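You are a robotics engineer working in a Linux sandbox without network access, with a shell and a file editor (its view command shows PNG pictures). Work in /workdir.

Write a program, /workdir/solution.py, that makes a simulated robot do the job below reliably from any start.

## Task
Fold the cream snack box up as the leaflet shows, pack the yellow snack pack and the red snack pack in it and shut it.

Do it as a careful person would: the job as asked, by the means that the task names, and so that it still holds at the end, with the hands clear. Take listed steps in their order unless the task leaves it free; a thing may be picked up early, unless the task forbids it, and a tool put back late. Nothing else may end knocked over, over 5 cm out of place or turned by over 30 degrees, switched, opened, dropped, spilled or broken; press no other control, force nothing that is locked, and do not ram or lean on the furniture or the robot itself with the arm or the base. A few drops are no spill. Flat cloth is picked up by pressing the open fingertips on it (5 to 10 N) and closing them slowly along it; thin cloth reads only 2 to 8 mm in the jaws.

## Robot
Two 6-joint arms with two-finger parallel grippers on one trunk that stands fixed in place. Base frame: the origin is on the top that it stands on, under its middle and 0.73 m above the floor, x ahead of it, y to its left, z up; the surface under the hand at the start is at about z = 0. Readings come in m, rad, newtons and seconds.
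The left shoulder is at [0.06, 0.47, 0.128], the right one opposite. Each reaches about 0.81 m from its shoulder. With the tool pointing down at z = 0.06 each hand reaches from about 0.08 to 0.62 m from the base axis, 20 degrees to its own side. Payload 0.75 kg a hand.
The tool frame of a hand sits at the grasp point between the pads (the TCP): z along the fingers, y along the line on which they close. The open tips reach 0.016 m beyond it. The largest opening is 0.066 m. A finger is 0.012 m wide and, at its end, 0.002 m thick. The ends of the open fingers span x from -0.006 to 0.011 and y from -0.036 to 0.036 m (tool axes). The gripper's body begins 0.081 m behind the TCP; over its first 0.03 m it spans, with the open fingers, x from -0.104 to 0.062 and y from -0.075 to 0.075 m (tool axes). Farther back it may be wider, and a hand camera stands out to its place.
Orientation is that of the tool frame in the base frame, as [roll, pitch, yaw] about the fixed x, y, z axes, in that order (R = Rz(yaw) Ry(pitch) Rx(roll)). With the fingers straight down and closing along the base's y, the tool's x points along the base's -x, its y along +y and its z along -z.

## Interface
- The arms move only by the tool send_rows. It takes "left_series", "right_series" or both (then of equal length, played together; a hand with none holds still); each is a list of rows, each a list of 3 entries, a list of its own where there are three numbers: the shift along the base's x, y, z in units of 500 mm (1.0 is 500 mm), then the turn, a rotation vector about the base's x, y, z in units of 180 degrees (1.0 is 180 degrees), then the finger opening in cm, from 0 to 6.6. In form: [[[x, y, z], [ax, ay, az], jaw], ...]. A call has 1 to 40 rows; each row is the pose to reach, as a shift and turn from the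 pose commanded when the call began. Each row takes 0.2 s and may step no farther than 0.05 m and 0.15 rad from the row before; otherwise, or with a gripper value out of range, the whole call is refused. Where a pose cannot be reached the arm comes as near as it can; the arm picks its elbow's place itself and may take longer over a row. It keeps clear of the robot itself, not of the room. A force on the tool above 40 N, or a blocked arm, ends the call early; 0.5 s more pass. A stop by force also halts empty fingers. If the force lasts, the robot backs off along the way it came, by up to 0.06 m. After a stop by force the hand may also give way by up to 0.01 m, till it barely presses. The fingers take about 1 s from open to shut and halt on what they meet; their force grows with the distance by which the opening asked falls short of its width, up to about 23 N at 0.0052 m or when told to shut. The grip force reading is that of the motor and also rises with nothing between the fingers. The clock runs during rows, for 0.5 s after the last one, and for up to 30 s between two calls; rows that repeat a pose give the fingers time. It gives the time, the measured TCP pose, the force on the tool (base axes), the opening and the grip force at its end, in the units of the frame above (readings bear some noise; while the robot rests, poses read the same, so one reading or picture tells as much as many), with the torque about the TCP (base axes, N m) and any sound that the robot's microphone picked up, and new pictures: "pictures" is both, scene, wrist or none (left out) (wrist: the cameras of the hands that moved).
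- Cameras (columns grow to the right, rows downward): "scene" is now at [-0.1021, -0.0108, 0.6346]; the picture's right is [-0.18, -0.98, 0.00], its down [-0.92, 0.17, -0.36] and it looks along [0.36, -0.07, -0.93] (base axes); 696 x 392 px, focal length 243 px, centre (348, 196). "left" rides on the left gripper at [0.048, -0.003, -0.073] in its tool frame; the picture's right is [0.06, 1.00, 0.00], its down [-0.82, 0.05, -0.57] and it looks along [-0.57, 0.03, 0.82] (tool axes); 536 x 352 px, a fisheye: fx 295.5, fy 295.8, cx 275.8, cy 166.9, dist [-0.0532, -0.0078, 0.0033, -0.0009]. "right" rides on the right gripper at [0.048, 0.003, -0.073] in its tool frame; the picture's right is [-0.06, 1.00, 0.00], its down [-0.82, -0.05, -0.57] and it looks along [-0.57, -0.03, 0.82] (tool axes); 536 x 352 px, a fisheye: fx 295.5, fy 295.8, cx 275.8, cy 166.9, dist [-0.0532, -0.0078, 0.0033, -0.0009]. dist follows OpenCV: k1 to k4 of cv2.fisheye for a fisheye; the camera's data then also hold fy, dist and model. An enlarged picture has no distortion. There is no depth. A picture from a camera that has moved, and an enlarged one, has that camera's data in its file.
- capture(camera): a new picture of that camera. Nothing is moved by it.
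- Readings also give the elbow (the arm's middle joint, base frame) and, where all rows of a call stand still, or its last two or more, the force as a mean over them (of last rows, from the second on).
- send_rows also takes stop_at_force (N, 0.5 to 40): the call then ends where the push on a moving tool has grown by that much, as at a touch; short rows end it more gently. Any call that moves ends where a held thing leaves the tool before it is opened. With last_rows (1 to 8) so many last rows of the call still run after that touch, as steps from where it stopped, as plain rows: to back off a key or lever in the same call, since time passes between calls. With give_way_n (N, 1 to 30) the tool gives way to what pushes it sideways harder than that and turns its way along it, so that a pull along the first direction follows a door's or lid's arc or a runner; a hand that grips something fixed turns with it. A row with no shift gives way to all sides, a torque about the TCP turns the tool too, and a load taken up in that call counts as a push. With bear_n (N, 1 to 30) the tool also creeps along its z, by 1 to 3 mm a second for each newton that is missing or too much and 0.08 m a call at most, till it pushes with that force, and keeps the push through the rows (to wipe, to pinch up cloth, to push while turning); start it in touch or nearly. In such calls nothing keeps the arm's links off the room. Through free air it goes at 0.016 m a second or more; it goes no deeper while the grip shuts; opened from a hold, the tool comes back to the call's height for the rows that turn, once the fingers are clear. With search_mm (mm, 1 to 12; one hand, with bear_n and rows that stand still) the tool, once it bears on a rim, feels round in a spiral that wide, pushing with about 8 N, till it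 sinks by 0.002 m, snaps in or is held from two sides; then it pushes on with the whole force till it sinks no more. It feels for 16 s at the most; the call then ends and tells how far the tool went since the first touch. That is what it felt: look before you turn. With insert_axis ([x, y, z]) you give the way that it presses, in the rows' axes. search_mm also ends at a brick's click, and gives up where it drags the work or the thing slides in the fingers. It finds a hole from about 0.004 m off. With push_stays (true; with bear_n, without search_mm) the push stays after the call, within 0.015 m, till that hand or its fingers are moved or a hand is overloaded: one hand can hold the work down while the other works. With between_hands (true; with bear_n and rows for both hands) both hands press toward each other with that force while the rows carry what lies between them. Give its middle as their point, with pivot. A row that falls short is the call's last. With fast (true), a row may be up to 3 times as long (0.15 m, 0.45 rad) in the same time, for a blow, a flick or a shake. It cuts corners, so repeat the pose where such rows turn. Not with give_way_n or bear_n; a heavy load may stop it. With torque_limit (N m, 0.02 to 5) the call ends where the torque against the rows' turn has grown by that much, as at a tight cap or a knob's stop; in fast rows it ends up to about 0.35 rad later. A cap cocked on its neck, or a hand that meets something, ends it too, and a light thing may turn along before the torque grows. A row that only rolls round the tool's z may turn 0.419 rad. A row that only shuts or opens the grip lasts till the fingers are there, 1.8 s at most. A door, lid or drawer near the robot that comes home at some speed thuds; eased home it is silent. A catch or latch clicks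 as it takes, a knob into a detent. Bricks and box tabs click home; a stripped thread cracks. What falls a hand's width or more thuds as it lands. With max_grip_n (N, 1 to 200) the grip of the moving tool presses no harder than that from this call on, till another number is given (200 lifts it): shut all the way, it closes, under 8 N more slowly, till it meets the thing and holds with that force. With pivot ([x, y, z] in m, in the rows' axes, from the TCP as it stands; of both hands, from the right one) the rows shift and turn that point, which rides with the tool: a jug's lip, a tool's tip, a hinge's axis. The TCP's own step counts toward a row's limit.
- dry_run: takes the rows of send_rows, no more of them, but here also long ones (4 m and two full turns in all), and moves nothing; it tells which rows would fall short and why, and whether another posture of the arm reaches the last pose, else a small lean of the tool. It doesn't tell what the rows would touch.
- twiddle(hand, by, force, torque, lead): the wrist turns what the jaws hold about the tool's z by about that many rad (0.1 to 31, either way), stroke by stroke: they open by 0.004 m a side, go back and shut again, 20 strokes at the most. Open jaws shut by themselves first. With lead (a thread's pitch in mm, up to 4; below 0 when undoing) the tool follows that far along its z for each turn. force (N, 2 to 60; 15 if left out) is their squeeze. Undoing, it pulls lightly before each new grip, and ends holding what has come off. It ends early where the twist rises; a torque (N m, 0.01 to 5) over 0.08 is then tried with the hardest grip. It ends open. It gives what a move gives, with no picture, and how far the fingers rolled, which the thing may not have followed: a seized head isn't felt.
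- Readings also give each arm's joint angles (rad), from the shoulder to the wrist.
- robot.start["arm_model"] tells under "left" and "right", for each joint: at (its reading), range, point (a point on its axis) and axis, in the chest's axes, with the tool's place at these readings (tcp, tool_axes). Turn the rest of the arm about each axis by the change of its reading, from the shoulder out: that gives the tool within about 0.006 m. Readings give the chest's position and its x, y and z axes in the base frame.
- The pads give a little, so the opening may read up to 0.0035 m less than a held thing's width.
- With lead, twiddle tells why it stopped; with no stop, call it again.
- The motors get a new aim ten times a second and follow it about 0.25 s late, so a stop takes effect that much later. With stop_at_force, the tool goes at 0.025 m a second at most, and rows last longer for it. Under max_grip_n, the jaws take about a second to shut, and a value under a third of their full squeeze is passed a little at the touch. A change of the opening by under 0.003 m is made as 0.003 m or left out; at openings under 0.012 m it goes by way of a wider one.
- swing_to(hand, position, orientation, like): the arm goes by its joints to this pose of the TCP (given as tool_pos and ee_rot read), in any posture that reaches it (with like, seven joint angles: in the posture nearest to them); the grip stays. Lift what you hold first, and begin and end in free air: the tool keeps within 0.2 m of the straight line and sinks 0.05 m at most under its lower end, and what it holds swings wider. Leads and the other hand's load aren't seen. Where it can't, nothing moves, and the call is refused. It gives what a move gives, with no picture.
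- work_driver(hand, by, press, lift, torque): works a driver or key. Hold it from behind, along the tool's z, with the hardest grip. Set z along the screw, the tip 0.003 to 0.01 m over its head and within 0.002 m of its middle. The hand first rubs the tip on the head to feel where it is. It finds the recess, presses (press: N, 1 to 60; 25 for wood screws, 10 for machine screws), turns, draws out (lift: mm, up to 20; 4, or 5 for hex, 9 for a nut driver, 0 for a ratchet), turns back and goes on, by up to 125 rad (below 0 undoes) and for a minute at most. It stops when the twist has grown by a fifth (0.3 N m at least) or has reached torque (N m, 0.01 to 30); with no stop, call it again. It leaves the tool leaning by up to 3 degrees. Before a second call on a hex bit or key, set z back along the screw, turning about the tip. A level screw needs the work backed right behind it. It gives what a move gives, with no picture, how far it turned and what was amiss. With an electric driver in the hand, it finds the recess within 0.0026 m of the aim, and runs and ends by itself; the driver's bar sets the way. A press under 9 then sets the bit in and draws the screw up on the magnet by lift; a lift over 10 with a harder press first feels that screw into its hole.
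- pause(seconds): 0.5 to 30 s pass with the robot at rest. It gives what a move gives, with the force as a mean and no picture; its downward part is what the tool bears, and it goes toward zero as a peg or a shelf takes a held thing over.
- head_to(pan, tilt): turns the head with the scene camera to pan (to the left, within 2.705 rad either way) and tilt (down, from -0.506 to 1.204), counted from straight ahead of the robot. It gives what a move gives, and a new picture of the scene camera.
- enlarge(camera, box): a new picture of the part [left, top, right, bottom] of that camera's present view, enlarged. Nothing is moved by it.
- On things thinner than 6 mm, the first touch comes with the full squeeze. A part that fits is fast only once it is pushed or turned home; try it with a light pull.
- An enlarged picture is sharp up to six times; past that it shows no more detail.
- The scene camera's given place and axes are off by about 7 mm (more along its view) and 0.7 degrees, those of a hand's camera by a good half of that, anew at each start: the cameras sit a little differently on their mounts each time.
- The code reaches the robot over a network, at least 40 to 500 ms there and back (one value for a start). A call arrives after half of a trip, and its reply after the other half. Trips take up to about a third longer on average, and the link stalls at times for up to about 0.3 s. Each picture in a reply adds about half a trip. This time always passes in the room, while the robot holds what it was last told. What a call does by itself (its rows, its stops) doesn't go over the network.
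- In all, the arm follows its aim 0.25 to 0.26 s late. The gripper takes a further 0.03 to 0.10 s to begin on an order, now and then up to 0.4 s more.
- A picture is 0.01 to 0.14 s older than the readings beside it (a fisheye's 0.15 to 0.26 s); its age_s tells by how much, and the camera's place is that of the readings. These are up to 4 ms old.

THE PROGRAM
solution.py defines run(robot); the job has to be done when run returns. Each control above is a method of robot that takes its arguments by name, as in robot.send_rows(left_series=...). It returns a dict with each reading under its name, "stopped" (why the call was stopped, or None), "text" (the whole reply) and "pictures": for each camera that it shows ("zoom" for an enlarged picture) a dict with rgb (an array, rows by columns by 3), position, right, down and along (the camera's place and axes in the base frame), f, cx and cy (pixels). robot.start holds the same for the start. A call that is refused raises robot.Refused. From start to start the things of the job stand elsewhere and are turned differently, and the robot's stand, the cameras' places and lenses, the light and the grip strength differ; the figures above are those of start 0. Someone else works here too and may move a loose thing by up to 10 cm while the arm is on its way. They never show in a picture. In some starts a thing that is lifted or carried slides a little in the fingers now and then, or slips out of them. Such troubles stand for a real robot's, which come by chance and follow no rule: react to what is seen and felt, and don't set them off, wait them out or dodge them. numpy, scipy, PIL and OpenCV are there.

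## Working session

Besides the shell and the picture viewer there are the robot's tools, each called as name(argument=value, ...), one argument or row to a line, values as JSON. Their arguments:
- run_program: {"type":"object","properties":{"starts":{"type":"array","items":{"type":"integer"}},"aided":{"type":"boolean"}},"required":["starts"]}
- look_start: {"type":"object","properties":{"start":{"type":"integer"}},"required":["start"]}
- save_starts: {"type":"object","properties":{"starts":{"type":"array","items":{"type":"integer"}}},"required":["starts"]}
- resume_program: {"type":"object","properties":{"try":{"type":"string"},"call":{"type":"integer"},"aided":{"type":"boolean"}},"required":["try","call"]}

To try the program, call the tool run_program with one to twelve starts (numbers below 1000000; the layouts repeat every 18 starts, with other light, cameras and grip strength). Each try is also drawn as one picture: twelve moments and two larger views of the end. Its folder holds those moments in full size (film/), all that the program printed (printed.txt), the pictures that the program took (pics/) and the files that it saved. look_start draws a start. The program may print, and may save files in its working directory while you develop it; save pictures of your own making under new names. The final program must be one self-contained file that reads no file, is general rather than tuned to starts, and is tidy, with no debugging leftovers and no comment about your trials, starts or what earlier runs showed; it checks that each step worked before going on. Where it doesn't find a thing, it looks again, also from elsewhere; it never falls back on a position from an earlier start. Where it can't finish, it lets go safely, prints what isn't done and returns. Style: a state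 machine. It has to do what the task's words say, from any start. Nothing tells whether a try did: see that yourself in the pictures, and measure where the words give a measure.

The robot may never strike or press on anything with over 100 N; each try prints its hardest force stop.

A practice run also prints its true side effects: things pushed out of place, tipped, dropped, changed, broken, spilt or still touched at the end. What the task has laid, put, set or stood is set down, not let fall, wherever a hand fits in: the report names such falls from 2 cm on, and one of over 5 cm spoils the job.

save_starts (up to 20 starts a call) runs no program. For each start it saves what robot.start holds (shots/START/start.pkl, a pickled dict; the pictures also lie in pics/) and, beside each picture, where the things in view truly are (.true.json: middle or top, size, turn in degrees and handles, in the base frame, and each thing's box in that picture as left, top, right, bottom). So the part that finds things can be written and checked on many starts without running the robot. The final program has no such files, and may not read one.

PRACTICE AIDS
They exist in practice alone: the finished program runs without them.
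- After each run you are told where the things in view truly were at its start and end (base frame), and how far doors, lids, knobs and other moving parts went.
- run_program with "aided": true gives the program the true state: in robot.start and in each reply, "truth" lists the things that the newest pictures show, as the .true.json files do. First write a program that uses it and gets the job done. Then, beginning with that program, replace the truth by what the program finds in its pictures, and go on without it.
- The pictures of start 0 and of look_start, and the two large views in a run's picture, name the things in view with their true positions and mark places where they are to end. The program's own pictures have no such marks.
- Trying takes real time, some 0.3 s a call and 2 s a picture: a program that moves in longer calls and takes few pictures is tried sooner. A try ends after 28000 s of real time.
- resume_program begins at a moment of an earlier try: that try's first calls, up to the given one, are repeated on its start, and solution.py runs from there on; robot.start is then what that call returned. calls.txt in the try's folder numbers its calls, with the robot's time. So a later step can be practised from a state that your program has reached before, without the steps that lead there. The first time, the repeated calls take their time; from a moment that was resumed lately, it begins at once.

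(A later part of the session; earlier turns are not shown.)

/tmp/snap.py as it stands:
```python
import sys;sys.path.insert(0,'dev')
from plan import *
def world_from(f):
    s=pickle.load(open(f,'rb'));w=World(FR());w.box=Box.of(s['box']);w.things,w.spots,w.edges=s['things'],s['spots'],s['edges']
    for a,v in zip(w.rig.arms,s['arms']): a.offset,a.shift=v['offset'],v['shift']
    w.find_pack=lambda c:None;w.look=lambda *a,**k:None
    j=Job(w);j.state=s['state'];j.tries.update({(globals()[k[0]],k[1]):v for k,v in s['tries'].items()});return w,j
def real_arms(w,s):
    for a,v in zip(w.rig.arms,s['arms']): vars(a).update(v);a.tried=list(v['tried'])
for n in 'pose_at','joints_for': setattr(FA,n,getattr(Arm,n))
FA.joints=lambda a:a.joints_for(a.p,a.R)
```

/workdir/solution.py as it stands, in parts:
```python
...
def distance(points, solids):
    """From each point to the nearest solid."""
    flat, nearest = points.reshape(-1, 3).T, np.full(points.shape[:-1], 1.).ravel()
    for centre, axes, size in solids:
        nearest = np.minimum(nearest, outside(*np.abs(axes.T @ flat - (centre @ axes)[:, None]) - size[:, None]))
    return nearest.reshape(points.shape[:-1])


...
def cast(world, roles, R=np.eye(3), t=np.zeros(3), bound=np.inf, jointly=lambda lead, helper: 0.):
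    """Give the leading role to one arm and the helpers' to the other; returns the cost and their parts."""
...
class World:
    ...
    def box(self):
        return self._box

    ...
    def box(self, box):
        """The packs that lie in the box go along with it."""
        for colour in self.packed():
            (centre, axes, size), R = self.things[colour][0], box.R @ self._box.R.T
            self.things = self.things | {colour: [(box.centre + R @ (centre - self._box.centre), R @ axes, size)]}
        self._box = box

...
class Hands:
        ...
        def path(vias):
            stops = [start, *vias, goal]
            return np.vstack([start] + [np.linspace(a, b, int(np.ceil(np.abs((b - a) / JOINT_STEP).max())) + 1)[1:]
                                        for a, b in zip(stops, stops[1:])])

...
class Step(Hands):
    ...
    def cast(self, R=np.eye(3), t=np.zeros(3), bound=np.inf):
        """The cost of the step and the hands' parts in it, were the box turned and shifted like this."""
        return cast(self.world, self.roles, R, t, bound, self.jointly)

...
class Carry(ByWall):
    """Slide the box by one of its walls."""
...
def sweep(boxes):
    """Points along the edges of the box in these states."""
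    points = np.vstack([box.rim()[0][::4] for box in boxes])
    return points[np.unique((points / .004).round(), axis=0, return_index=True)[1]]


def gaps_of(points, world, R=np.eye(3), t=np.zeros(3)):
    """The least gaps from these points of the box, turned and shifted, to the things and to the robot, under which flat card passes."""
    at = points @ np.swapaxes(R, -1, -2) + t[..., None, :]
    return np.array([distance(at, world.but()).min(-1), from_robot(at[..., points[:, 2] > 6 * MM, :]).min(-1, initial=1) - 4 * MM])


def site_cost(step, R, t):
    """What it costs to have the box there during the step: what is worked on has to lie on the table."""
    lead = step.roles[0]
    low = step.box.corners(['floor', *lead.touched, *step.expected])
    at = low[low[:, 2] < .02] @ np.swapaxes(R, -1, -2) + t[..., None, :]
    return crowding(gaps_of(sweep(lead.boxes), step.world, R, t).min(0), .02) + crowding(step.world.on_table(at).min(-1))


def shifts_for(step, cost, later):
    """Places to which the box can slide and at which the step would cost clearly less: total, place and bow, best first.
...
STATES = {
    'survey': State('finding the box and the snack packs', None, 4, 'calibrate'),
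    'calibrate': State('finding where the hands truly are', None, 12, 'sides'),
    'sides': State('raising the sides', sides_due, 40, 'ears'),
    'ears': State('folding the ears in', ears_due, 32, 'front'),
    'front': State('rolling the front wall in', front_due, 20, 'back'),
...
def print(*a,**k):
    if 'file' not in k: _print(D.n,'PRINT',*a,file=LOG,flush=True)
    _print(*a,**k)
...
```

run_program(
  starts=[22,21,52,26,32,67],
  aided=true,
)

```text
start 22: the program ran to its end; ended at 1731 s after 764 calls; force stops 0; side effects: none; picture: runs/086_start22/film.png
truly, at the start (base frame, m): cream snack box middle [0.031, -0.185, 0.002], turned 145.0 degrees; yellow snack pack middle [0.014, 0.284, 0.02], turned -63.0 degrees; cream snack box inside top [0.03, -0.187, 0.003], turned 145.0 degrees; red snack pack middle [0.06, 0.202, 0.02], turned -59.0 degrees; box leaflet middle [0.409, -0.081, 0.133], turned -87.0 degrees; cream snack box inner wall middle [0.129, -0.047, 0.002], turned to -0.0 degrees (shut 90.0, open 0.0); cream snack box left front ear middle [0.194, -0.163, 0.002], turned to -0.0 degrees (shut 90.0, open 0.0); cream snack box wall top middle [0.113, -0.07, 0.002], turned to -0.0 degrees (shut 90.0, open 0.0); cream snack box front wall middle [0.096, -0.094, 0.002], turned to -0.0 degrees (shut 90.0, open 0.0); cream snack box left side middle [0.129, -0.255, 0.002], turned to -0.0 degrees (shut 90.0, open 0.0); cream snack box left back ear middle [0.065, -0.346, 0.002], turned to 0.0 degrees (shut 90.0, open 0.0); cream snack box right side middle [-0.066, -0.116, 0.002], turned to 0.0 degrees (shut 90.0, open 0.0); small board middle [0.037, 0.243, 0.005], turned -61.0 degrees; cream snack box left lid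 wing middle [-0.008, -0.43, 0.002], turned to 0.0 degrees (shut 90.0, open 0.0); cream snack box back wall middle [-0.033, -0.277, 0.002], turned to -0.0 degrees (shut 90.0, open 0.0)
truly, at the end (base frame, m): cream snack box middle [0.147, 0.065, 0.002], turned -67.0 degrees; yellow snack pack middle [0.144, 0.102, 0.014], turned -67.0 degrees; cream snack box inside top [0.149, 0.065, 0.003], turned -67.0 degrees; red snack pack middle [0.173, 0.035, 0.014], turned -68.0 degrees; cream snack box left lid wing middle [0.275, 0.215, 0.099], turned to 90.0 degrees (shut 90.0, open 0.0); cream snack box lid flap middle [0.363, 0.156, 0.162], turned to 69.3 degrees (shut 90.0, open 0.0); cream snack box lid middle [0.321, 0.138, 0.083], turned to 21.2 degrees (shut 90.0, open 0.0)
truly, parts that move: cream snack box inner wall turns from 90 (shut) to 0 (open) degrees: -0 at the start, -0 to 113 on the way, 99 at the end; cream snack box left front ear turns from 90 (shut) to 0 (open) degrees: -0 at the start, -27.9 to 156.5 on the way, 89.6 at the end; cream snack box wall top turns from 90 (shut) to 0 (open) degrees: -0 at the start, -0.1 to 97.2 on the way, 80.1 at the end; cream snack box front wall turns from 90 (shut) to 0 (open) degrees: -0 at the start, -0.1 to 90.6 on the way, 89.5 at the end; cream snack box left side turns from 90 (shut) to 0 (open) degrees: -0 at the start, -0 to 146.6 on the way, 88.8 at the end; cream snack box left back ear turns from 90 (shut) to 0 (open) degrees: 0 at the start, -27.9 to 149.6 on the way, 86.8 at the end; cream snack box right side turns from 90 (shut) to 0 (open) degrees: 0 at the start, 0 to 153.5 on the way, 90.1 at the end; cream snack box left lid wing turns from 90 (shut) to 0 (open) degrees: 0 at the start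, 0 to 159.2 on the way, 90 at the end
Stopped, as the hands cannot get at the box. Not done: shutting the lid; seeing that the lid stays shut

start 21: the program ran to its end; ended at 1599 s after 784 calls; force stops 2, the hardest at 46 N; side effects: none; picture: runs/086_start21/film.png
truly, at the start (base frame, m): cream snack box middle [0.098, -0.185, 0.002], turned 149.0 degrees; yellow snack pack middle [0.164, 0.213, 0.02], turned 171.0 degrees; cream snack box inside top [0.097, -0.186, 0.003], turned 149.0 degrees; red snack pack middle [0.071, 0.224, 0.02], turned 175.0 degrees; box leaflet middle [0.45, -0.164, 0.133], turned -79.0 degrees; cream snack box left front ear middle [0.258, -0.15, 0.002], turned to -0.0 degrees (shut 90.0, open 0.0); cream snack box inner wall middle [0.185, -0.039, 0.002], turned to -0.0 degrees (shut 90.0, open 0.0); cream snack box wall top middle [0.17, -0.064, 0.002], turned to -0.0 degrees (shut 90.0, open 0.0); cream snack box front wall middle [0.155, -0.088, 0.002], turned to -0.0 degrees (shut 90.0, open 0.0); cream snack box left side middle [0.2, -0.246, 0.002], turned to 0.0 degrees (shut 90.0, open 0.0); small board middle [0.118, 0.218, 0.005], turned 173.0 degrees; cream snack box right front ear middle [0.053, -0.027, 0.002], turned to -0.0 degrees (shut 90.0, open 0.0); cream snack box left back ear middle [0.143, -0.342, 0.002], turned to 0.0 degrees (shut 90.0, open 0.0); cream snack box right side middle [-0.005, -0.123, 0.002], turned to 0.0 degrees (shut 90.0, open 0.0); cream snack box back wall middle [0.04, -0.281, 0.002], turned to -0.0 degrees (shut 90.0, open 0.0)
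truly, at the end (base frame, m): cream snack box middle [0.191, -0.054, 0.002], turned 136.0 degrees; yellow snack pack middle [0.211, -0.087, 0.014], turned 137.0 degrees; cream snack box inside top [0.19, -0.055, 0.003], turned 136.0 degrees; red snack pack middle [0.158, -0.035, 0.014], turned -43.0 degrees; box leaflet middle [0.45, -0.164, 0.133], turned -79.0 degrees
truly, parts that move: cream snack box left front ear turns from 90 (shut) to 0 (open) degrees: -0 at the start, -45.7 to 150.9 on the way, 89.6 at the end; cream snack box inner wall turns from 90 (shut) to 0 (open) degrees: -0 at the start, -0 to 109.7 on the way, 91.2 at the end; cream snack box wall top turns from 90 (shut) to 0 (open) degrees: -0 at the start, -0 to 97.5 on the way, 88 at the end; cream snack box front wall turns from 90 (shut) to 0 (open) degrees: -0 at the start, -0.1 to 90.8 on the way, 89.4 at the end; cream snack box left side turns from 90 (shut) to 0 (open) degrees: 0 at the start, 0 to 151.1 on the way, 89.7 at the end; cream snack box right front ear turns from 90 (shut) to 0 (open) degrees: -0 at the start, -33.8 to 157.5 on the way, 89.6 at the end; cream snack box left back ear turns from 90 (shut) to 0 (open) degrees: 0 at the start, -45.7 to 149.5 on the way, 89.4 at the end; cream snack box right side turns from 90 (shut) to 0 (open) degrees: 0 at the start, 0 to 148.1 on the way, 90.4 at the end
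While rolling the front wall in: stopped in row 1 (left hand): the force on the tool passed its limit at 46 N (the readings are from after the stop); the commanded pose is now the measured one
While rolling the front wall in: stopped in row 1 (left hand): the force on the tool passed its limit at 46 N (the readings are from after the stop); the commanded pose is now the measured one
The box is folded, packed and shut.

start 52: the program ran to its end; ended at 1772 s after 856 calls; force stops 1, the hardest at 40 N; side effects: none; picture: runs/086_start52/film.png
truly, at the start (base frame, m): cream snack box middle [0.082, -0.209, 0.002], turned 178.0 degrees; yellow snack pack middle [0.146, 0.174, 0.02], turned -37.0 degrees; cream snack box inside top [0.082, -0.211, 0.003], turned 178.0 degrees; red snack pack middle [0.222, 0.12, 0.02], turned -33.0 degrees; box leaflet middle [0.416, -0.258, 0.133], turned -91.0 degrees; cream snack box left lid wing middle [0.185, -0.435, 0.002], turned to 0.0 degrees (shut 90.0, open 0.0); cream snack box left back ear middle [0.198, -0.325, 0.002], turned to 0.0 degrees (shut 90.0, open 0.0); cream snack box lid middle [0.075, -0.428, 0.002], turned to 0.0 degrees (shut 90.0, open 0.0); cream snack box lid flap middle [0.072, -0.531, 0.002], turned to 0.0 degrees (shut 90.0, open 0.0); cream snack box back wall middle [0.079, -0.321, 0.002], turned to -0.0 degrees (shut 90.0, open 0.0); cream snack box left side middle [0.202, -0.213, 0.002], turned to 0.0 degrees (shut 90.0, open 0.0)
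truly, at the end (base frame, m): cream snack box middle [0.165, -0.165, 0.002], turned -4.0 degrees; yellow snack pack middle [0.13, -0.155, 0.014], turned 174.0 degrees; red snack pack middle [0.2, -0.154, 0.014], turned 176.0 degrees; box leaflet middle [0.416, -0.258, 0.133], turned -91.0 degrees; cream snack box wall top middle [0.16, -0.248, 0.052], turned to 94.3 degrees (shut 90.0, open 0.0); cream snack box front wall middle [0.159, -0.252, 0.027], turned to 89.5 degrees (shut 90.0, open 0.0); cream snack box lid flap middle [0.16, -0.24, 0.03], turned to 86.9 degrees (shut 90.0, open 0.0); cream snack box inner wall middle [0.16, -0.244, 0.027], turned to 84.9 degrees (shut 90.0, open 0.0); cream snack box right side middle [0.258, -0.171, 0.027], turned to 90.9 degrees (shut 90.0, open 0.0); cream snack box right lid wing middle [0.254, -0.167, 0.032], turned to 92.2 degrees (shut 90.0, open 0.0)
truly, parts that move: cream snack box left lid wing turns from 90 (shut) to 0 (open) degrees: 0 at the start, 0 to 158.4 on the way, 90.5 at the end; cream snack box left back ear turns from 90 (shut) to 0 (open) degrees: 0 at the start, -31.3 to 146.1 on the way, 89.5 at the end; cream snack box lid turns from 90 (shut) to 0 (open) degrees: 0 at the start, -1.1 to 92.8 on the way, 92.8 at the end; cream snack box lid flap turns from 90 (shut) to 0 (open) degrees: 0 at the start, 0 to 117.1 on the way, 86.9 at the end; cream snack box back wall turns from 90 (shut) to 0 (open) degrees: -0 at the start, -2.1 to 90.5 on the way, 87.5 at the end; cream snack box left side turns from 90 (shut) to 0 (open) degrees: 0 at the start, 0 to 147.6 on the way, 90.5 at the end; cream snack box left front ear turns from 90 (shut) to 0 (open) degrees: -0 at the start, -31.3 to 160.3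 on the way, 89.6 at the end; cream snack box inner wall turns from 90 (shut) to 0 (open) degrees: -0 at the start, -0 to 111.3 on the way, 84.9 at the end
While shutting the lid: stopped in row 4 (right hand): the force on the tool passed its limit at 40 N (the readings are from after the stop); the commanded pose is now the measured one
The box is folded, packed and shut.

start 26: the program ran to its end; ended at 1745 s after 783 calls; force stops 0; side effects: none; picture: runs/086_start26/film.png
truly, at the start (base frame, m): cream snack box middle [0.218, 0.135, 0.002], turned 9.0 degrees; yellow snack pack middle [0.112, -0.227, 0.02], turned 19.0 degrees; cream snack box inside top [0.218, 0.136, 0.003], turned 9.0 degrees; red snack pack middle [0.2, -0.194, 0.02], turned 23.0 degrees; cream snack box right front ear middle [0.354, 0.043, 0.002], turned to -0.0 degrees (shut 90.0, open 0.0); cream snack box right side middle [0.336, 0.154, 0.002], turned to 0.0 degrees (shut 90.0, open 0.0); cream snack box front wall middle [0.236, 0.024, 0.002], turned to -0.0 degrees (shut 90.0, open 0.0); cream snack box wall top middle [0.241, -0.005, 0.002], turned to -0.0 degrees (shut 90.0, open 0.0); cream snack box inner wall middle [0.246, -0.033, 0.002], turned to -0.0 degrees (shut 90.0, open 0.0); cream snack box right back ear middle [0.318, 0.264, 0.002], turned to 0.0 degrees (shut 90.0, open 0.0); cream snack box back wall middle [0.2, 0.245, 0.002], turned to -0.0 degrees (shut 90.0, open 0.0); cream snack box left front ear middle [0.119, 0.004, 0.002], turned to -0.0 degrees (shut 90.0, open 0.0); cream snack box left side middle [0.1, 0.115, 0.002], turned to 0.0 degrees (shut 90.0, open 0.0); small board middle [0.156, -0.211, 0.005], turned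 21.0 degrees; cream snack box right lid wing middle [0.289, 0.372, 0.002], turned to 0.0 degrees (shut 90.0, open 0.0); cream snack box left back ear middle [0.082, 0.225, 0.002], turned to 0.0 degrees (shut 90.0, open 0.0)
truly, at the end (base frame, m): cream snack box middle [0.151, 0.048, 0.002], turned -47.0 degrees; yellow snack pack middle [0.183, 0.031, 0.014], turned -44.0 degrees; cream snack box inside top [0.152, 0.049, 0.003], turned -47.0 degrees; red snack pack middle [0.134, 0.083, 0.014], turned 134.0 degrees
truly, parts that move: cream snack box right front ear turns from 90 (shut) to 0 (open) degrees: -0 at the start, -47.5 to 148 on the way, 89.6 at the end; cream snack box right side turns from 90 (shut) to 0 (open) degrees: 0 at the start, 0 to 151.6 on the way, 90.2 at the end; cream snack box front wall turns from 90 (shut) to 0 (open) degrees: -0 at the start, -0.1 to 90.6 on the way, 89.5 at the end; cream snack box wall top turns from 90 (shut) to 0 (open) degrees: -0 at the start, -0 to 98.2 on the way, 92.2 at the end; cream snack box inner wall turns from 90 (shut) to 0 (open) degrees: -0 at the start, -0 to 113.4 on the way, 87 at the end; cream snack box right back ear turns from 90 (shut) to 0 (open) degrees: 0 at the start, -47.5 to 168.1 on the way, 92.9 at the end; cream snack box back wall turns from 90 (shut) to 0 (open) degrees: -0 at the start, -2.3 to 90.7 on the way, 87.7 at the end; cream snack box left front ear turns from 90 (shut) to 0 (open) degrees: -0 at the start, -53.9 to 153.3 on the way, 89.6 at the end
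While packing the snack packs: stopped in row 5 (right hand): the held thing left the tool; the commanded pose is now the measured one
The box is folded, packed and shut.

start 32: the program ran to its end; ended at 2011 s after 800 calls; force stops 2, the hardest at 47 N; side effects: none; picture: runs/086_start32/film.png
truly, at the start (base frame, m): cream snack box middle [0.188, 0.069, 0.002], turned -7.0 degrees; yellow snack pack middle [0.157, -0.205, 0.02], turned -82.0 degrees; cream snack box inside top [0.188, 0.071, 0.003], turned -7.0 degrees; red snack pack middle [0.174, -0.298, 0.02], turned -78.0 degrees; cream snack box right side middle [0.307, 0.054, 0.002], turned to 0.0 degrees (shut 90.0, open 0.0); cream snack box right front ear middle [0.292, -0.058, 0.002], turned to -0.0 degrees (shut 90.0, open 0.0); cream snack box right back ear middle [0.32, 0.165, 0.002], turned to 0.0 degrees (shut 90.0, open 0.0); cream snack box front wall middle [0.174, -0.043, 0.002], turned to -0.0 degrees (shut 90.0, open 0.0); cream snack box back wall middle [0.202, 0.18, 0.002], turned to -0.0 degrees (shut 90.0, open 0.0); cream snack box wall top middle [0.17, -0.071, 0.002], turned to -0.0 degrees (shut 90.0, open 0.0); cream snack box inner wall middle [0.167, -0.099, 0.002], turned to -0.0 degrees (shut 90.0, open 0.0); cream snack box right lid wing middle [0.324, 0.276, 0.002], turned to 0.0 degrees (shut 90.0, open 0.0); cream snack box left side middle [0.069, 0.084, 0.002], turned to 0.0 degrees (shut 90.0, open 0.0); cream snack box lid middle [0.215, 0.286, 0.002], turned to -0.0 degrees (shut 90.0, open 0.0); cream snack box left front ear middle [0.055, -0.028, 0.002], turned to -0.0 degrees (shut 90.0, open 0.0); cream snack box left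 back ear middle [0.083, 0.195, 0.002], turned to 0.0 degrees (shut 90.0, open 0.0)
truly, at the end (base frame, m): cream snack box middle [0.136, 0.158, 0.002], turned -136.0 degrees; yellow snack pack middle [0.118, 0.124, 0.014], turned -136.0 degrees; cream snack box inside top [0.138, 0.156, 0.003], turned -136.0 degrees; red snack pack middle [0.172, 0.172, 0.014], turned -136.0 degrees; cream snack box left side middle [0.204, 0.223, 0.027], turned to 90.0 degrees (shut 90.0, open 0.0); cream snack box left lid wing middle [0.203, 0.216, 0.032], turned to 91.6 degrees (shut 90.0, open 0.0); small board middle [0.165, -0.252, 0.005], turned -80.0 degrees; cream snack box left front ear middle [0.126, 0.263, 0.027], turned to 89.6 degrees (shut 90.0, open 0.0)
truly, parts that move: cream snack box right side turns from 90 (shut) to 0 (open) degrees: 0 at the start, 0 to 153.8 on the way, 90.8 at the end; cream snack box right front ear turns from 90 (shut) to 0 (open) degrees: -0 at the start, -56.3 to 161.3 on the way, 89.6 at the end; cream snack box right back ear turns from 90 (shut) to 0 (open) degrees: 0 at the start, -56.2 to 162.3 on the way, 90.4 at the end; cream snack box front wall turns from 90 (shut) to 0 (open) degrees: -0 at the start, -0 to 90.7 on the way, 89.5 at the end; cream snack box back wall turns from 90 (shut) to 0 (open) degrees: -0 at the start, -2.3 to 90.7 on the way, 87.6 at the end; cream snack box wall top turns from 90 (shut) to 0 (open) degrees: -0 at the start, -0.1 to 97.2 on the way, 94.8 at the end; cream snack box inner wall turns from 90 (shut) to 0 (open) degrees: -0 at the start, -0 to 109.8 on the way, 84.4 at the end; cream snack box right lid wing turns from 90 (shut) to 0 (open) degrees: 0 at the start, -5.2 to 160.2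 on the way, 94.2 at the end
While raising the sides: stopped in row 3 (left hand): the force on the tool passed its limit at 47 N (the readings are from after the stop); the commanded pose is now the measured one
While raising the sides: stopped in row 3 (left hand): the force on the tool passed its limit at 45 N (the readings are from after the stop); the commanded pose is now the measured one
The box is folded, packed and shut.

start 67: the program ran to its end; ended at 2394 s after 956 calls; force stops 0; side effects: none; picture: runs/086_start67/film.png
truly, at the start (base frame, m): cream snack box middle [0.095, -0.253, 0.002], turned -168.0 degrees; yellow snack pack middle [0.159, 0.133, 0.02], turned 54.0 degrees; cream snack box inside top [0.095, -0.255, 0.003], turned -168.0 degrees; red snack pack middle [0.211, 0.211, 0.02], turned 58.0 degrees; cream snack box left lid wing middle [0.247, -0.449, 0.002], turned to 0.0 degrees (shut 90.0, open 0.0); box leaflet middle [0.381, -0.262, 0.133], turned -90.0 degrees; cream snack box left back ear middle [0.234, -0.338, 0.002], turned to 0.0 degrees (shut 90.0, open 0.0); cream snack box left front ear middle [0.189, -0.119, 0.002], turned to -0.0 degrees (shut 90.0, open 0.0); cream snack box lid middle [0.139, -0.468, 0.002], turned to 0.0 degrees (shut 90.0, open 0.0); cream snack box back wall middle [0.117, -0.363, 0.002], turned to -0.0 degrees (shut 90.0, open 0.0); small board middle [0.185, 0.172, 0.005], turned 56.0 degrees; cream snack box lid flap middle [0.16, -0.568, 0.002], turned to 0.0 degrees (shut 90.0, open 0.0); cream snack box left side middle [0.212, -0.229, 0.002], turned to 0.0 degrees (shut 90.0, open 0.0); cream snack box inner wall middle [0.06, -0.087, 0.002], turned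 to -0.0 degrees (shut 90.0, open 0.0); cream snack box wall top middle [0.066, -0.115, 0.002], turned to -0.0 degrees (shut 90.0, open 0.0); cream snack box front wall middle [0.072, -0.143, 0.002], turned to -0.0 degrees (shut 90.0, open 0.0)
truly, at the end (base frame, m): cream snack box middle [0.146, -0.128, 0.002], turned 117.0 degrees; yellow snack pack middle [0.119, -0.105, 0.014], turned 119.0 degrees; red snack pack middle [0.151, -0.167, 0.014], turned -63.0 degrees; box leaflet middle [0.381, -0.262, 0.133], turned -90.0 degrees; cream snack box left side middle [0.189, -0.212, 0.027], turned to 89.6 degrees (shut 90.0, open 0.0); cream snack box left lid wing middle [0.183, -0.209, 0.032], turned to 92.0 degrees (shut 90.0, open 0.0)
truly, parts that move: cream snack box left lid wing turns from 90 (shut) to 0 (open) degrees: 0 at the start, 0 to 159 on the way, 92 at the end; cream snack box left back ear turns from 90 (shut) to 0 (open) degrees: 0 at the start, -42.5 to 157.7 on the way, 89.4 at the end; cream snack box left front ear turns from 90 (shut) to 0 (open) degrees: -0 at the start, -42.6 to 164.4 on the way, 89.6 at the end; cream snack box lid turns from 90 (shut) to 0 (open) degrees: 0 at the start, -1 to 93.2 on the way, 93.2 at the end; cream snack box back wall turns from 90 (shut) to 0 (open) degrees: -0 at the start, -2.1 to 90.5 on the way, 87.6 at the end; cream snack box lid flap turns from 90 (shut) to 0 (open) degrees: 0 at the start, 0 to 118.2 on the way, 86.6 at the end; cream snack box left side turns from 90 (shut) to 0 (open) degrees: 0 at the start, 0 to 150.1 on the way, 89.6 at the end; cream snack box inner wall turns from 90 (shut) to 0 (open) degrees: -0 at the start, -0 to 114 on the way, 98 at the end
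The box is folded, packed and shut.
```

```bash
cd /workdir; for s in 22 21 52 26 32 67; do echo "== $s $(grep END runs/086_start$s/log.txt)"; done; echo; tail -32 runs/086_start22/log.txt | grep -v "seen\|over" | cut -c1-130; echo; grep -B4 -A8 "^!!.*force" runs/086_start21/log.txt | cut -c1-190 | head -24; echo;  tac runs/086_start52/log.txt | sed '/[0-9] Pack red/q' | tac | sed -E 's/T[0-9]+\(80\) I[0-9]+\(99\)//; s/ +/ /g' | cut -c1-190
```

```text
== 22 END shut LS89 RS90 LF90 RF90 LB87 RB87 F90 T80 I99 B26 L21 P69 LW90 RW93
== 21 END done LS90 RS90 LF90 RF90 LB89 RB90 F89 T88 I91 B88 L94 P86 LW88 RW92
== 52 END done LS90 RS91 LF90 RF90 LB90 RB90 F90 T94 I85 B88 L93 P87 LW90 RW92
== 26 END done LS91 RS90 LF90 RF90 LB93 RB93 F90 T92 I87 B88 L94 P86 LW93 RW100
== 32 END done LS90 RS91 LF90 RF90 LB90 RB90 F90 T95 I84 B88 L93 P87 LW92 RW94
== 67 END done LS90 RS91 LF90 RF90 LB89 RB90 F90 T81 I98 B88 L93 P87 LW92 RW92

544 Raise B 1.3 r[ 0 -4] l[-4  4]
564   look B43 L22 @170,-159,104 e-2,-6,0.7 0.87 
564 Carry for Twist LW to 180,-99,158 12.0 r[0 0]
575   look @178,-101,159 e-3,-5,0.3 0.90 
575 Twist LW 0.3 r[ 6 -3] l[-3  1]
591   look L19(23) LW64 @178,-101,159 e-3,-5,0.2 0.82 
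591 Twist RW 0.3 r[-6 -4] l[-2  2]
608   look B41 L21 RW65? @179,-100,159 e-3,-5,0.6 0.85 
608 Carry for Crimp RW to 145,-99,-119 2.0 r[0 0]
624   look @145,-100,-119 e-3,-5,0.8 0.89 
624 Crimp RW 0.3 r[  0 -10] l[3 2]
!! 638 stopped in row 2 (right hand): the held thing left the tool; the commanded pose is now the measured one < run2313 play1836
651   look B44 RW94(100) @142,-102,-117 e-3,-5,0.3 0.86 
651 Carry for Crimp LW to 145,60,-67b20 12.0 r[0 0]
665   look B44(28) L21(35) RW94(101) @144,58,-65 e-5,-5,1.1 0.81 
665 Crimp LW 2.7 l[  0 -10] r[0 3]
!! 680 stopped in row 2 (left hand): the held thing left the tool; the commanded pose is now the measured one < run2313 play1836
692   look B43(28) L21(35) LW90 RW93(101) @143,59,-66 e-4,-6,0.3 0.80 
692 Twist P 3.4 l[ 3 -4] r[-6 -1]
708   look B26 P69(66) RW101? @142,58,-66 e-4,-6,0.3 0.83 
712 Pack yellow 2.8 l[0 0]
733   look @142,58,-66 e-4,-6,0.2 0.83 
737 Pack red 2.1 l[0 0]
756   look @142,58,-66 e-4,-6,0.2 0.82 
764 Shut L 24.7
764 PRINT Stopped, as the hands cannot get at the box. Not done: shutting the lid; seeing that the lid stays shut
END shut LS89 RS90 LF90 RF90 LB87 RB87 F90 T80 I99 B26 L21 P69 LW90 RW93
took 1779s, 764 calls, clock 1728 {'send_rows': 1156, 'swing_to': 3, 'head_to': 3, 'enlarge': 24, 'capture': 109, 'pause': 134}

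387   look @184,0,-176 e17,-4,-0.5 0.93 
387 Roll F 0.2 l[5 0] r[ 0 -3]
412   look RF88 F52(58) T56(7) I55(104) @183,0,-176 e17,-5,-0.5 0.92 
412 Roll F 0.4 l[0 0] r[ 1 -3]
!! 419 stopped in row 1 (left hand): the force on the tool passed its limit at 46 N (the readings are from after the  < play1733 settle413
419 PRINT While rolling the front wall in: stopped in row 1 (left hand): the force on the tool passed its limit at 46 N (the readings are from after the stop); the commanded pose is now the 
431   look RF88(74) F52(58) T56(10) I55(104) @185,-12,-176 e17,-5,0.2 0.92 
431 Roll F 0.4 l[-3  0] r[ 1 -3]
!! 437 stopped in row 1 (left hand): the force on the tool passed its limit at 46 N (the readings are from after the  < play1733 settle413
437 PRINT While rolling the front wall in: stopped in row 1 (left hand): the force on the tool passed its limit at 46 N (the readings are from after the stop); the commanded pose is now the 
449   look RF88(64) F52(58) T54(10) I58(103) @186,-26,-177 e17,-5,-0.0 0.91 
449 Roll F 0.2 l[3 0] r[ 0 -3]
TEXT 455 heard: click, click
472   look LF90 F90 T80 I99 @184,-26,-176 e17,-4,-0.4 0.77 
472 Tip B 0.9 l[0 7] r[0 0]
483     tipped l [-93.2   8.8 112.1] e [ 0.8 -1.4 -1.2] F [-1.3  3.8  3.3] w2 B38
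493   look RF90? B11 @180,-22,-175 e17,-4,-0.3 0.86 

714 Pack red 0.2 r[-3 -1]
720 seen [0.5 0.3 0. ] -0.0 r [-191.4 -144.2 58.4] e [-1. -0.6 0.4] F [-0.1 0.1 -0.2] w66 
726 over r [34.9 12.5 85.6] e [-1.1 0.5 0.6] F [1.2 0.9 0.6] w53 
733 look @144,-123,-144 e5,4,-0.7 0.90 
741 Carry for Shut L to 105,-164,-45b20 10.7 r[ 0 -3]
754 look @106,-163,-46 e4,4,-1.0 0.81 
758 Shut L 0.1 l[0 0] r[0 7] r[3 0]
!! 769 stopped in row 4 (right hand): the force on the tool passed its limit at 40 N (the readings are from after the < play2004
771 PRINT While shutting the lid: stopped in row 4 (right hand): the force on the tool passed its limit at 40 N (the readings are from after the stop); the commanded pose is now the measured
784 look @105,-173,-50 e4,4,-0.3 0.86 
788 Carry for Shut L to 169,-134,-5 1.8 r[0 0]
800 look @170,-134,-5 e4,3,-0.3 0.90 
804 Shut L 0.2 l[-3 0] r[0 7] r[0 0]
816 lowered l [ 2.9 25.5 110.3] e [ 2.9 0.7 -0.8] F [ 1.3 -3.7 -1. ] w0 B90 L42 P67
819 look RS91 LB90(85) RB90(86) B90 L41 @165,-149,-4 e4,4,-1.1 0.75 x3
824 astride r [ -1.3 -69.6 118.1] e [0.8 1.4 1.8] F [ 0.2 -0.3 -1.3] w43 B90 L61 P77
826 look LB90(85) L61 P77 @166,-151,-3 e5,3,-1.0 0.84 x3
829 tuck r [ -1.6 -73.6 98.3] e [-0.9 0.9 0.1] F [-0. -0.8 -1.4] w43 B88 L70 P80
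834 tuck r [ -1.6 -67.2 89.7] e [-0.7 -0. -0.4] F [ 2.1 1. -2.2] w43 B86 L74 P99
836 tuck r [ -0.1 -70.8 63.5] e [0.7 1.1 0.2] F [ 0.6 0.6 -1.4] w43 B87 L84 P100
838 tuck r [ 1.7 -89. 65.7] e [ 2.2 -1.4 -0.5] F [1.2 1.4 0. ] w64 B87 L85 P92
845 look B87 L85 P92(88) @169,-161,-4 e4,4,-0.2 0.85 
845 PressShut L 0.0 r[0 0]
853 look L93 P87 @169,-161,-4 e4,4,-0.2 0.84 
856 look B88? @169,-161,-4 e4,4,-0.2 0.83 
856 PRINT The box is folded, packed and shut.
END done LS90 RS91 LF90 RF90 LB90 RB90 F90 T94 I85 B88 L93 P87 LW90 RW92
took 1738s, 856 calls, clock 1772 {'send_rows': 1202, 'swing_to': 3, 'head_to': 4, 'enlarge': 29, 'capture': 111, 'pause': 123}
```

```bash
cd /workdir; tac runs/086_start26/log.txt | sed '/[0-9] Twist P/q' | tac | sed -E 's/T[0-9]+\(80\) I[0-9]+\(99\)//; s/ +/ /g' | cut -c1-150 | grep -v "tuck\|astr"; echo; head -22 runs/086_start32/log.txt | grep -v "cal \|PRINT" | sed -E 's/the force on.*</</' | cut -c1-130
```

```text
632 Twist P 0.3 l[ 3 -4] r[-3 0]
648 look B26(19) L22(31) P69(66) @203,73,-51 e9,-4,0.1 0.77 
652 Pack yellow 0.1 r[0 0]
657 seen [ 0. -1.5 0. ] 0.0 r [ 200.4 -258.8 65.1] e [ 1.1 -0.3 0.1] F [ 1.3 -1.1 -0.1] w66 
664 over r [36.2 12.3 85.6] e [0.2 0.3 0.6] F [-3.1 4.7 1.1] w53 
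671 look LS90? RB98? B19? L22(30) @203,73,-51 e9,-4,0.0 0.78 
675 Pack red 0.2 r[-3 1]
680 seen [ 0.6 -1.2 0. ] 0.1 r [ 235.9 -171.2 58.6] e [-0.1 -0.6 0.5] F [-0.7 -1.4 -0.6] w66 
!! 686 stopped in row 5 (right hand): the held thing left the tool; the commanded pose is now the measured one < play1910
686 PRINT While packing the snack packs: stopped in row 5 (right hand): the held thing left the tool; the commanded pose is now the measured one
695 look L22(30) @203,73,-52 e9,-4,-0.0 0.79 
699 Pack red 0.5 r[ 3 -1]
704 seen [ 0.8 -1.1 0. ] -0.0 r [ 221.1 -162.4 65.9] e [0.5 0.5 0.9] F [-2.3 2.1 0.3] w66 
712 over r [-36.9 11.3 84.5] e [-0.9 -0.7 -0.5] F [-2.7 3.4 1.7] w53 
719 look RB96? L21(29) @203,74,-52 e8,-4,-0.1 0.76 
727 Shut L 0.5 l[0 0] r[0 7] r[-3 0]
739 lowered l [ -0.5 23.1 109.3] e [-0.5 -0.4 -0.2] F [ 0.3 -0.3 -2.3] w0 B91 L43 P69
742 look RS90 B88(90) L40 P69(93) @177,60,-45 e9,-4,0.4 0.74 x3
750 look B91 L61(65) P76(89) @177,61,-45 e7,-6,0.3 0.84 x3
772 look LB93(96) RB93(96) B87 L85 P92(98) @158,43,-46 e7,-4,0.3 0.83 
772 PressShut L 0.1 l[-3 -1]
780 look LB89? RB89? L94 P86 LW93(89) RW100(89) @159,44,-46 e8,-3,0.2 0.81 
783 look T80? I99? L96? P88? LW89? RW89? @159,44,-46 e8,-4,0.5 0.81 
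783 PRINT The box is folded, packed and shut.
END done LS91 RS90 LF90 RF90 LB93 RB93 F90 T92 I87 B88 L94 P86 LW93 RW100
took 1788s, 783 calls, clock 1744 {'send_rows': 1171, 'swing_to': 4, 'head_to': 4, 'enlarge': 27, 'capture': 115, 'pause': 156}

11 survey @194,69,-7 e6,1,-0.5 l none b170,-247e6 r176,-295e3 y160,-202e4 edges [np.float64(0.33)]
106   look @193,69,-7 e6,1,-0.5 0.94 
106 Drag for Raise right side a little to 155,60,-82b20 9.6 l[0 0] r[-2  2]
120   look @163,75,-67 e6,1,-0.6 0.97 
120 Raise left side a little 0.1 l[1 0] r[-3  0]
134   look LS0(-4) @162,76,-67 e6,2,-0.6 0.98 
134 Raise left side a little 0.1 l[1 0] r[-3  1]
!! 140 stopped in row 3 (left hand): < play1577 push1568
152   look LS0(-4) @163,76,-67 e6,2,-0.7 0.99 
152 Raise left side a little 0.1 l[2 0] r[-2 -2]
!! 158 stopped in row 3 (left hand): < play1577 push1568
170   look LS-0(-4) @163,76,-67 e6,1,-0.4 0.99 
170 Raise left side a little 0.1 l[1 0] r[-1 -3]
186   look LS3(0) @163,75,-66 e6,1,-0.4 1.00 
186 Raise LS 0.1 l[1 0] r[-2 -2]
204   look LS18(22) @162,74,-65 e6,1,-0.8 1.00 
204 Raise LS 0.1 l[ 1 -3] r[-2  3]
224   look LS91 LF-27 LB-27 @162,73,-65 e6,1,-0.8 0.99 
```

```bash
cd /workdir; export OMP_NUM_THREADS=1 OPENBLAS_NUM_THREADS=1; sed -n '2004p' solution.py; grep -h "survey\|moved" runs/086_start22/log.txt; for r in 084_start{27,28,37,49,30,41} 086_start{21,22,52,26,32,67}; do grep -h -A3 "Roll F" runs/$r/log.txt | grep "Roll\|click" | cut -d' ' -f2- | tr '\n' ' '; echo; done; cat > /tmp/s22.py <<'E'
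import sys;sys.path.insert(0,'/tmp')
from snap import *
for f in '0651','0665','0764':
    w,j=world_from('runs/086_start22/snap%s.pkl'%f)
    print(f,w.box.centre*1e3,np.degrees(w.box.yaw),{k:[(s[0]*1e3).round() for s in v] for k,v in w.things.items() if k in('board','leaflet')})
    rim=sweep([w.box]);print(' gaps',gaps_of(rim,w)*1e3,{k:distance(rim,v).min().round(3) for k,v in w.things.items()})
    st=next(iter(STATES[j.state].due(w,j.tries).values()));c=st.cast(bound=12)[0];print(' ',type(st).__name__,c,site_cost(st,np.eye(3),np.zeros(3)))
    if f=='0764':
        sh=shifts_for(st,24,[]);print(len(sh))
        for t,g,b in sh[:6]: print(t,g.centre*1e3,np.degrees(g.yaw),b*1e3,Carry(w,g,b).cast()[0])
E
python /tmp/s22.py
```

```text
            pusher.move([start])
12 survey @30,-191,145 e-1,-6,0.1 l410,-86e5 b31,235e9 r54,194e9 y8,276e9 edges []
Roll F 0.4 l[-3  0] r[ 3 -2] Roll F 0.7 l[-3  0] r[ 0 -6] 457 heard: click, click 
Roll F 0.5 l[-3  0] r[ 0 -6] 538 heard: click, click 
Roll F 0.3 l[-3  0] r[ 0 -6] 387 heard: click, click 
Roll F 0.7 l[-3  0] r[ 1 -6] 634 heard: click, click 
Roll F 0.2 l[-3  0] r[ 1 -6] 490 heard: click, click 
Roll F 0.3 l[3 0] r[-3 -1] 422 heard: click, click 
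Carry for Roll F to 184,0,-176 2.1 r[0 0] Roll F 0.2 l[5 0] r[ 0 -3] Roll F 0.4 l[0 0] r[ 1 -3] Roll F 0.4 l[-3  0] r[ 1 -3] Roll F 0.2 l[3 0] r[ 0 -3] 455 heard: click, click 
Roll F 0.1 l[0 0] r[-3 -1] 471 heard: click, click 
Roll F 0.4 l[-3  0] r[ 1 -6] 423 heard: click, click 
Roll F 0.2 l[3 0] r[-3 -2] 426 heard: click, click 
Roll F 0.3 l[3 0] r[-2 -2] 474 heard: click, click 
Carry for Roll F to 145,-99,151 6.9 r[0 0] Roll F 0.3 l[-3  0] r[ 3 -2] 540 heard: click, click 
0651 [ 142.8 -102.3    0. ] 242.2693467686307 {'leaflet': [array([459., -84., 132.]), array([362., -89., 132.]), array([411., -86.,  -0.])], 'board': [array([ 31., 235.,   5.])]}
 gaps [25.  33.2] {'leaflet': np.float64(0.025), 'yellow': np.float64(0.245), 'red': np.float64(0.149), 'board': np.float64(0.13)}
  Crimp 12 0.0
0665 [144.4  58.6   0. ] 294.1454719000074 {'leaflet': [array([459., -84., 132.]), array([362., -89., 132.]), array([411., -86.,  -0.])], 'board': [array([ 31., 235.,   5.])]}
 gaps [-2. 12.] {'leaflet': np.float64(-0.002), 'yellow': np.float64(0.128), 'red': np.float64(0.031), 'board': np.float64(0.015)}
  Crimp 0.10385505444757191 2.6064694397777264
0764 [142.5  58.9   0. ] 293.1756363285395 {'leaflet': [array([459., -84., 132.]), array([362., -89., 132.]), array([411., -86.,  -0.])], 'board': [array([ 31., 235.,   5.])]}
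 gaps [-0.4 10.2] {'leaflet': np.float64(-0.0), 'yellow': np.float64(0.014), 'red': np.float64(0.013), 'board': np.float64(0.013)}
  Shut 12 12.712070451430465
0
```

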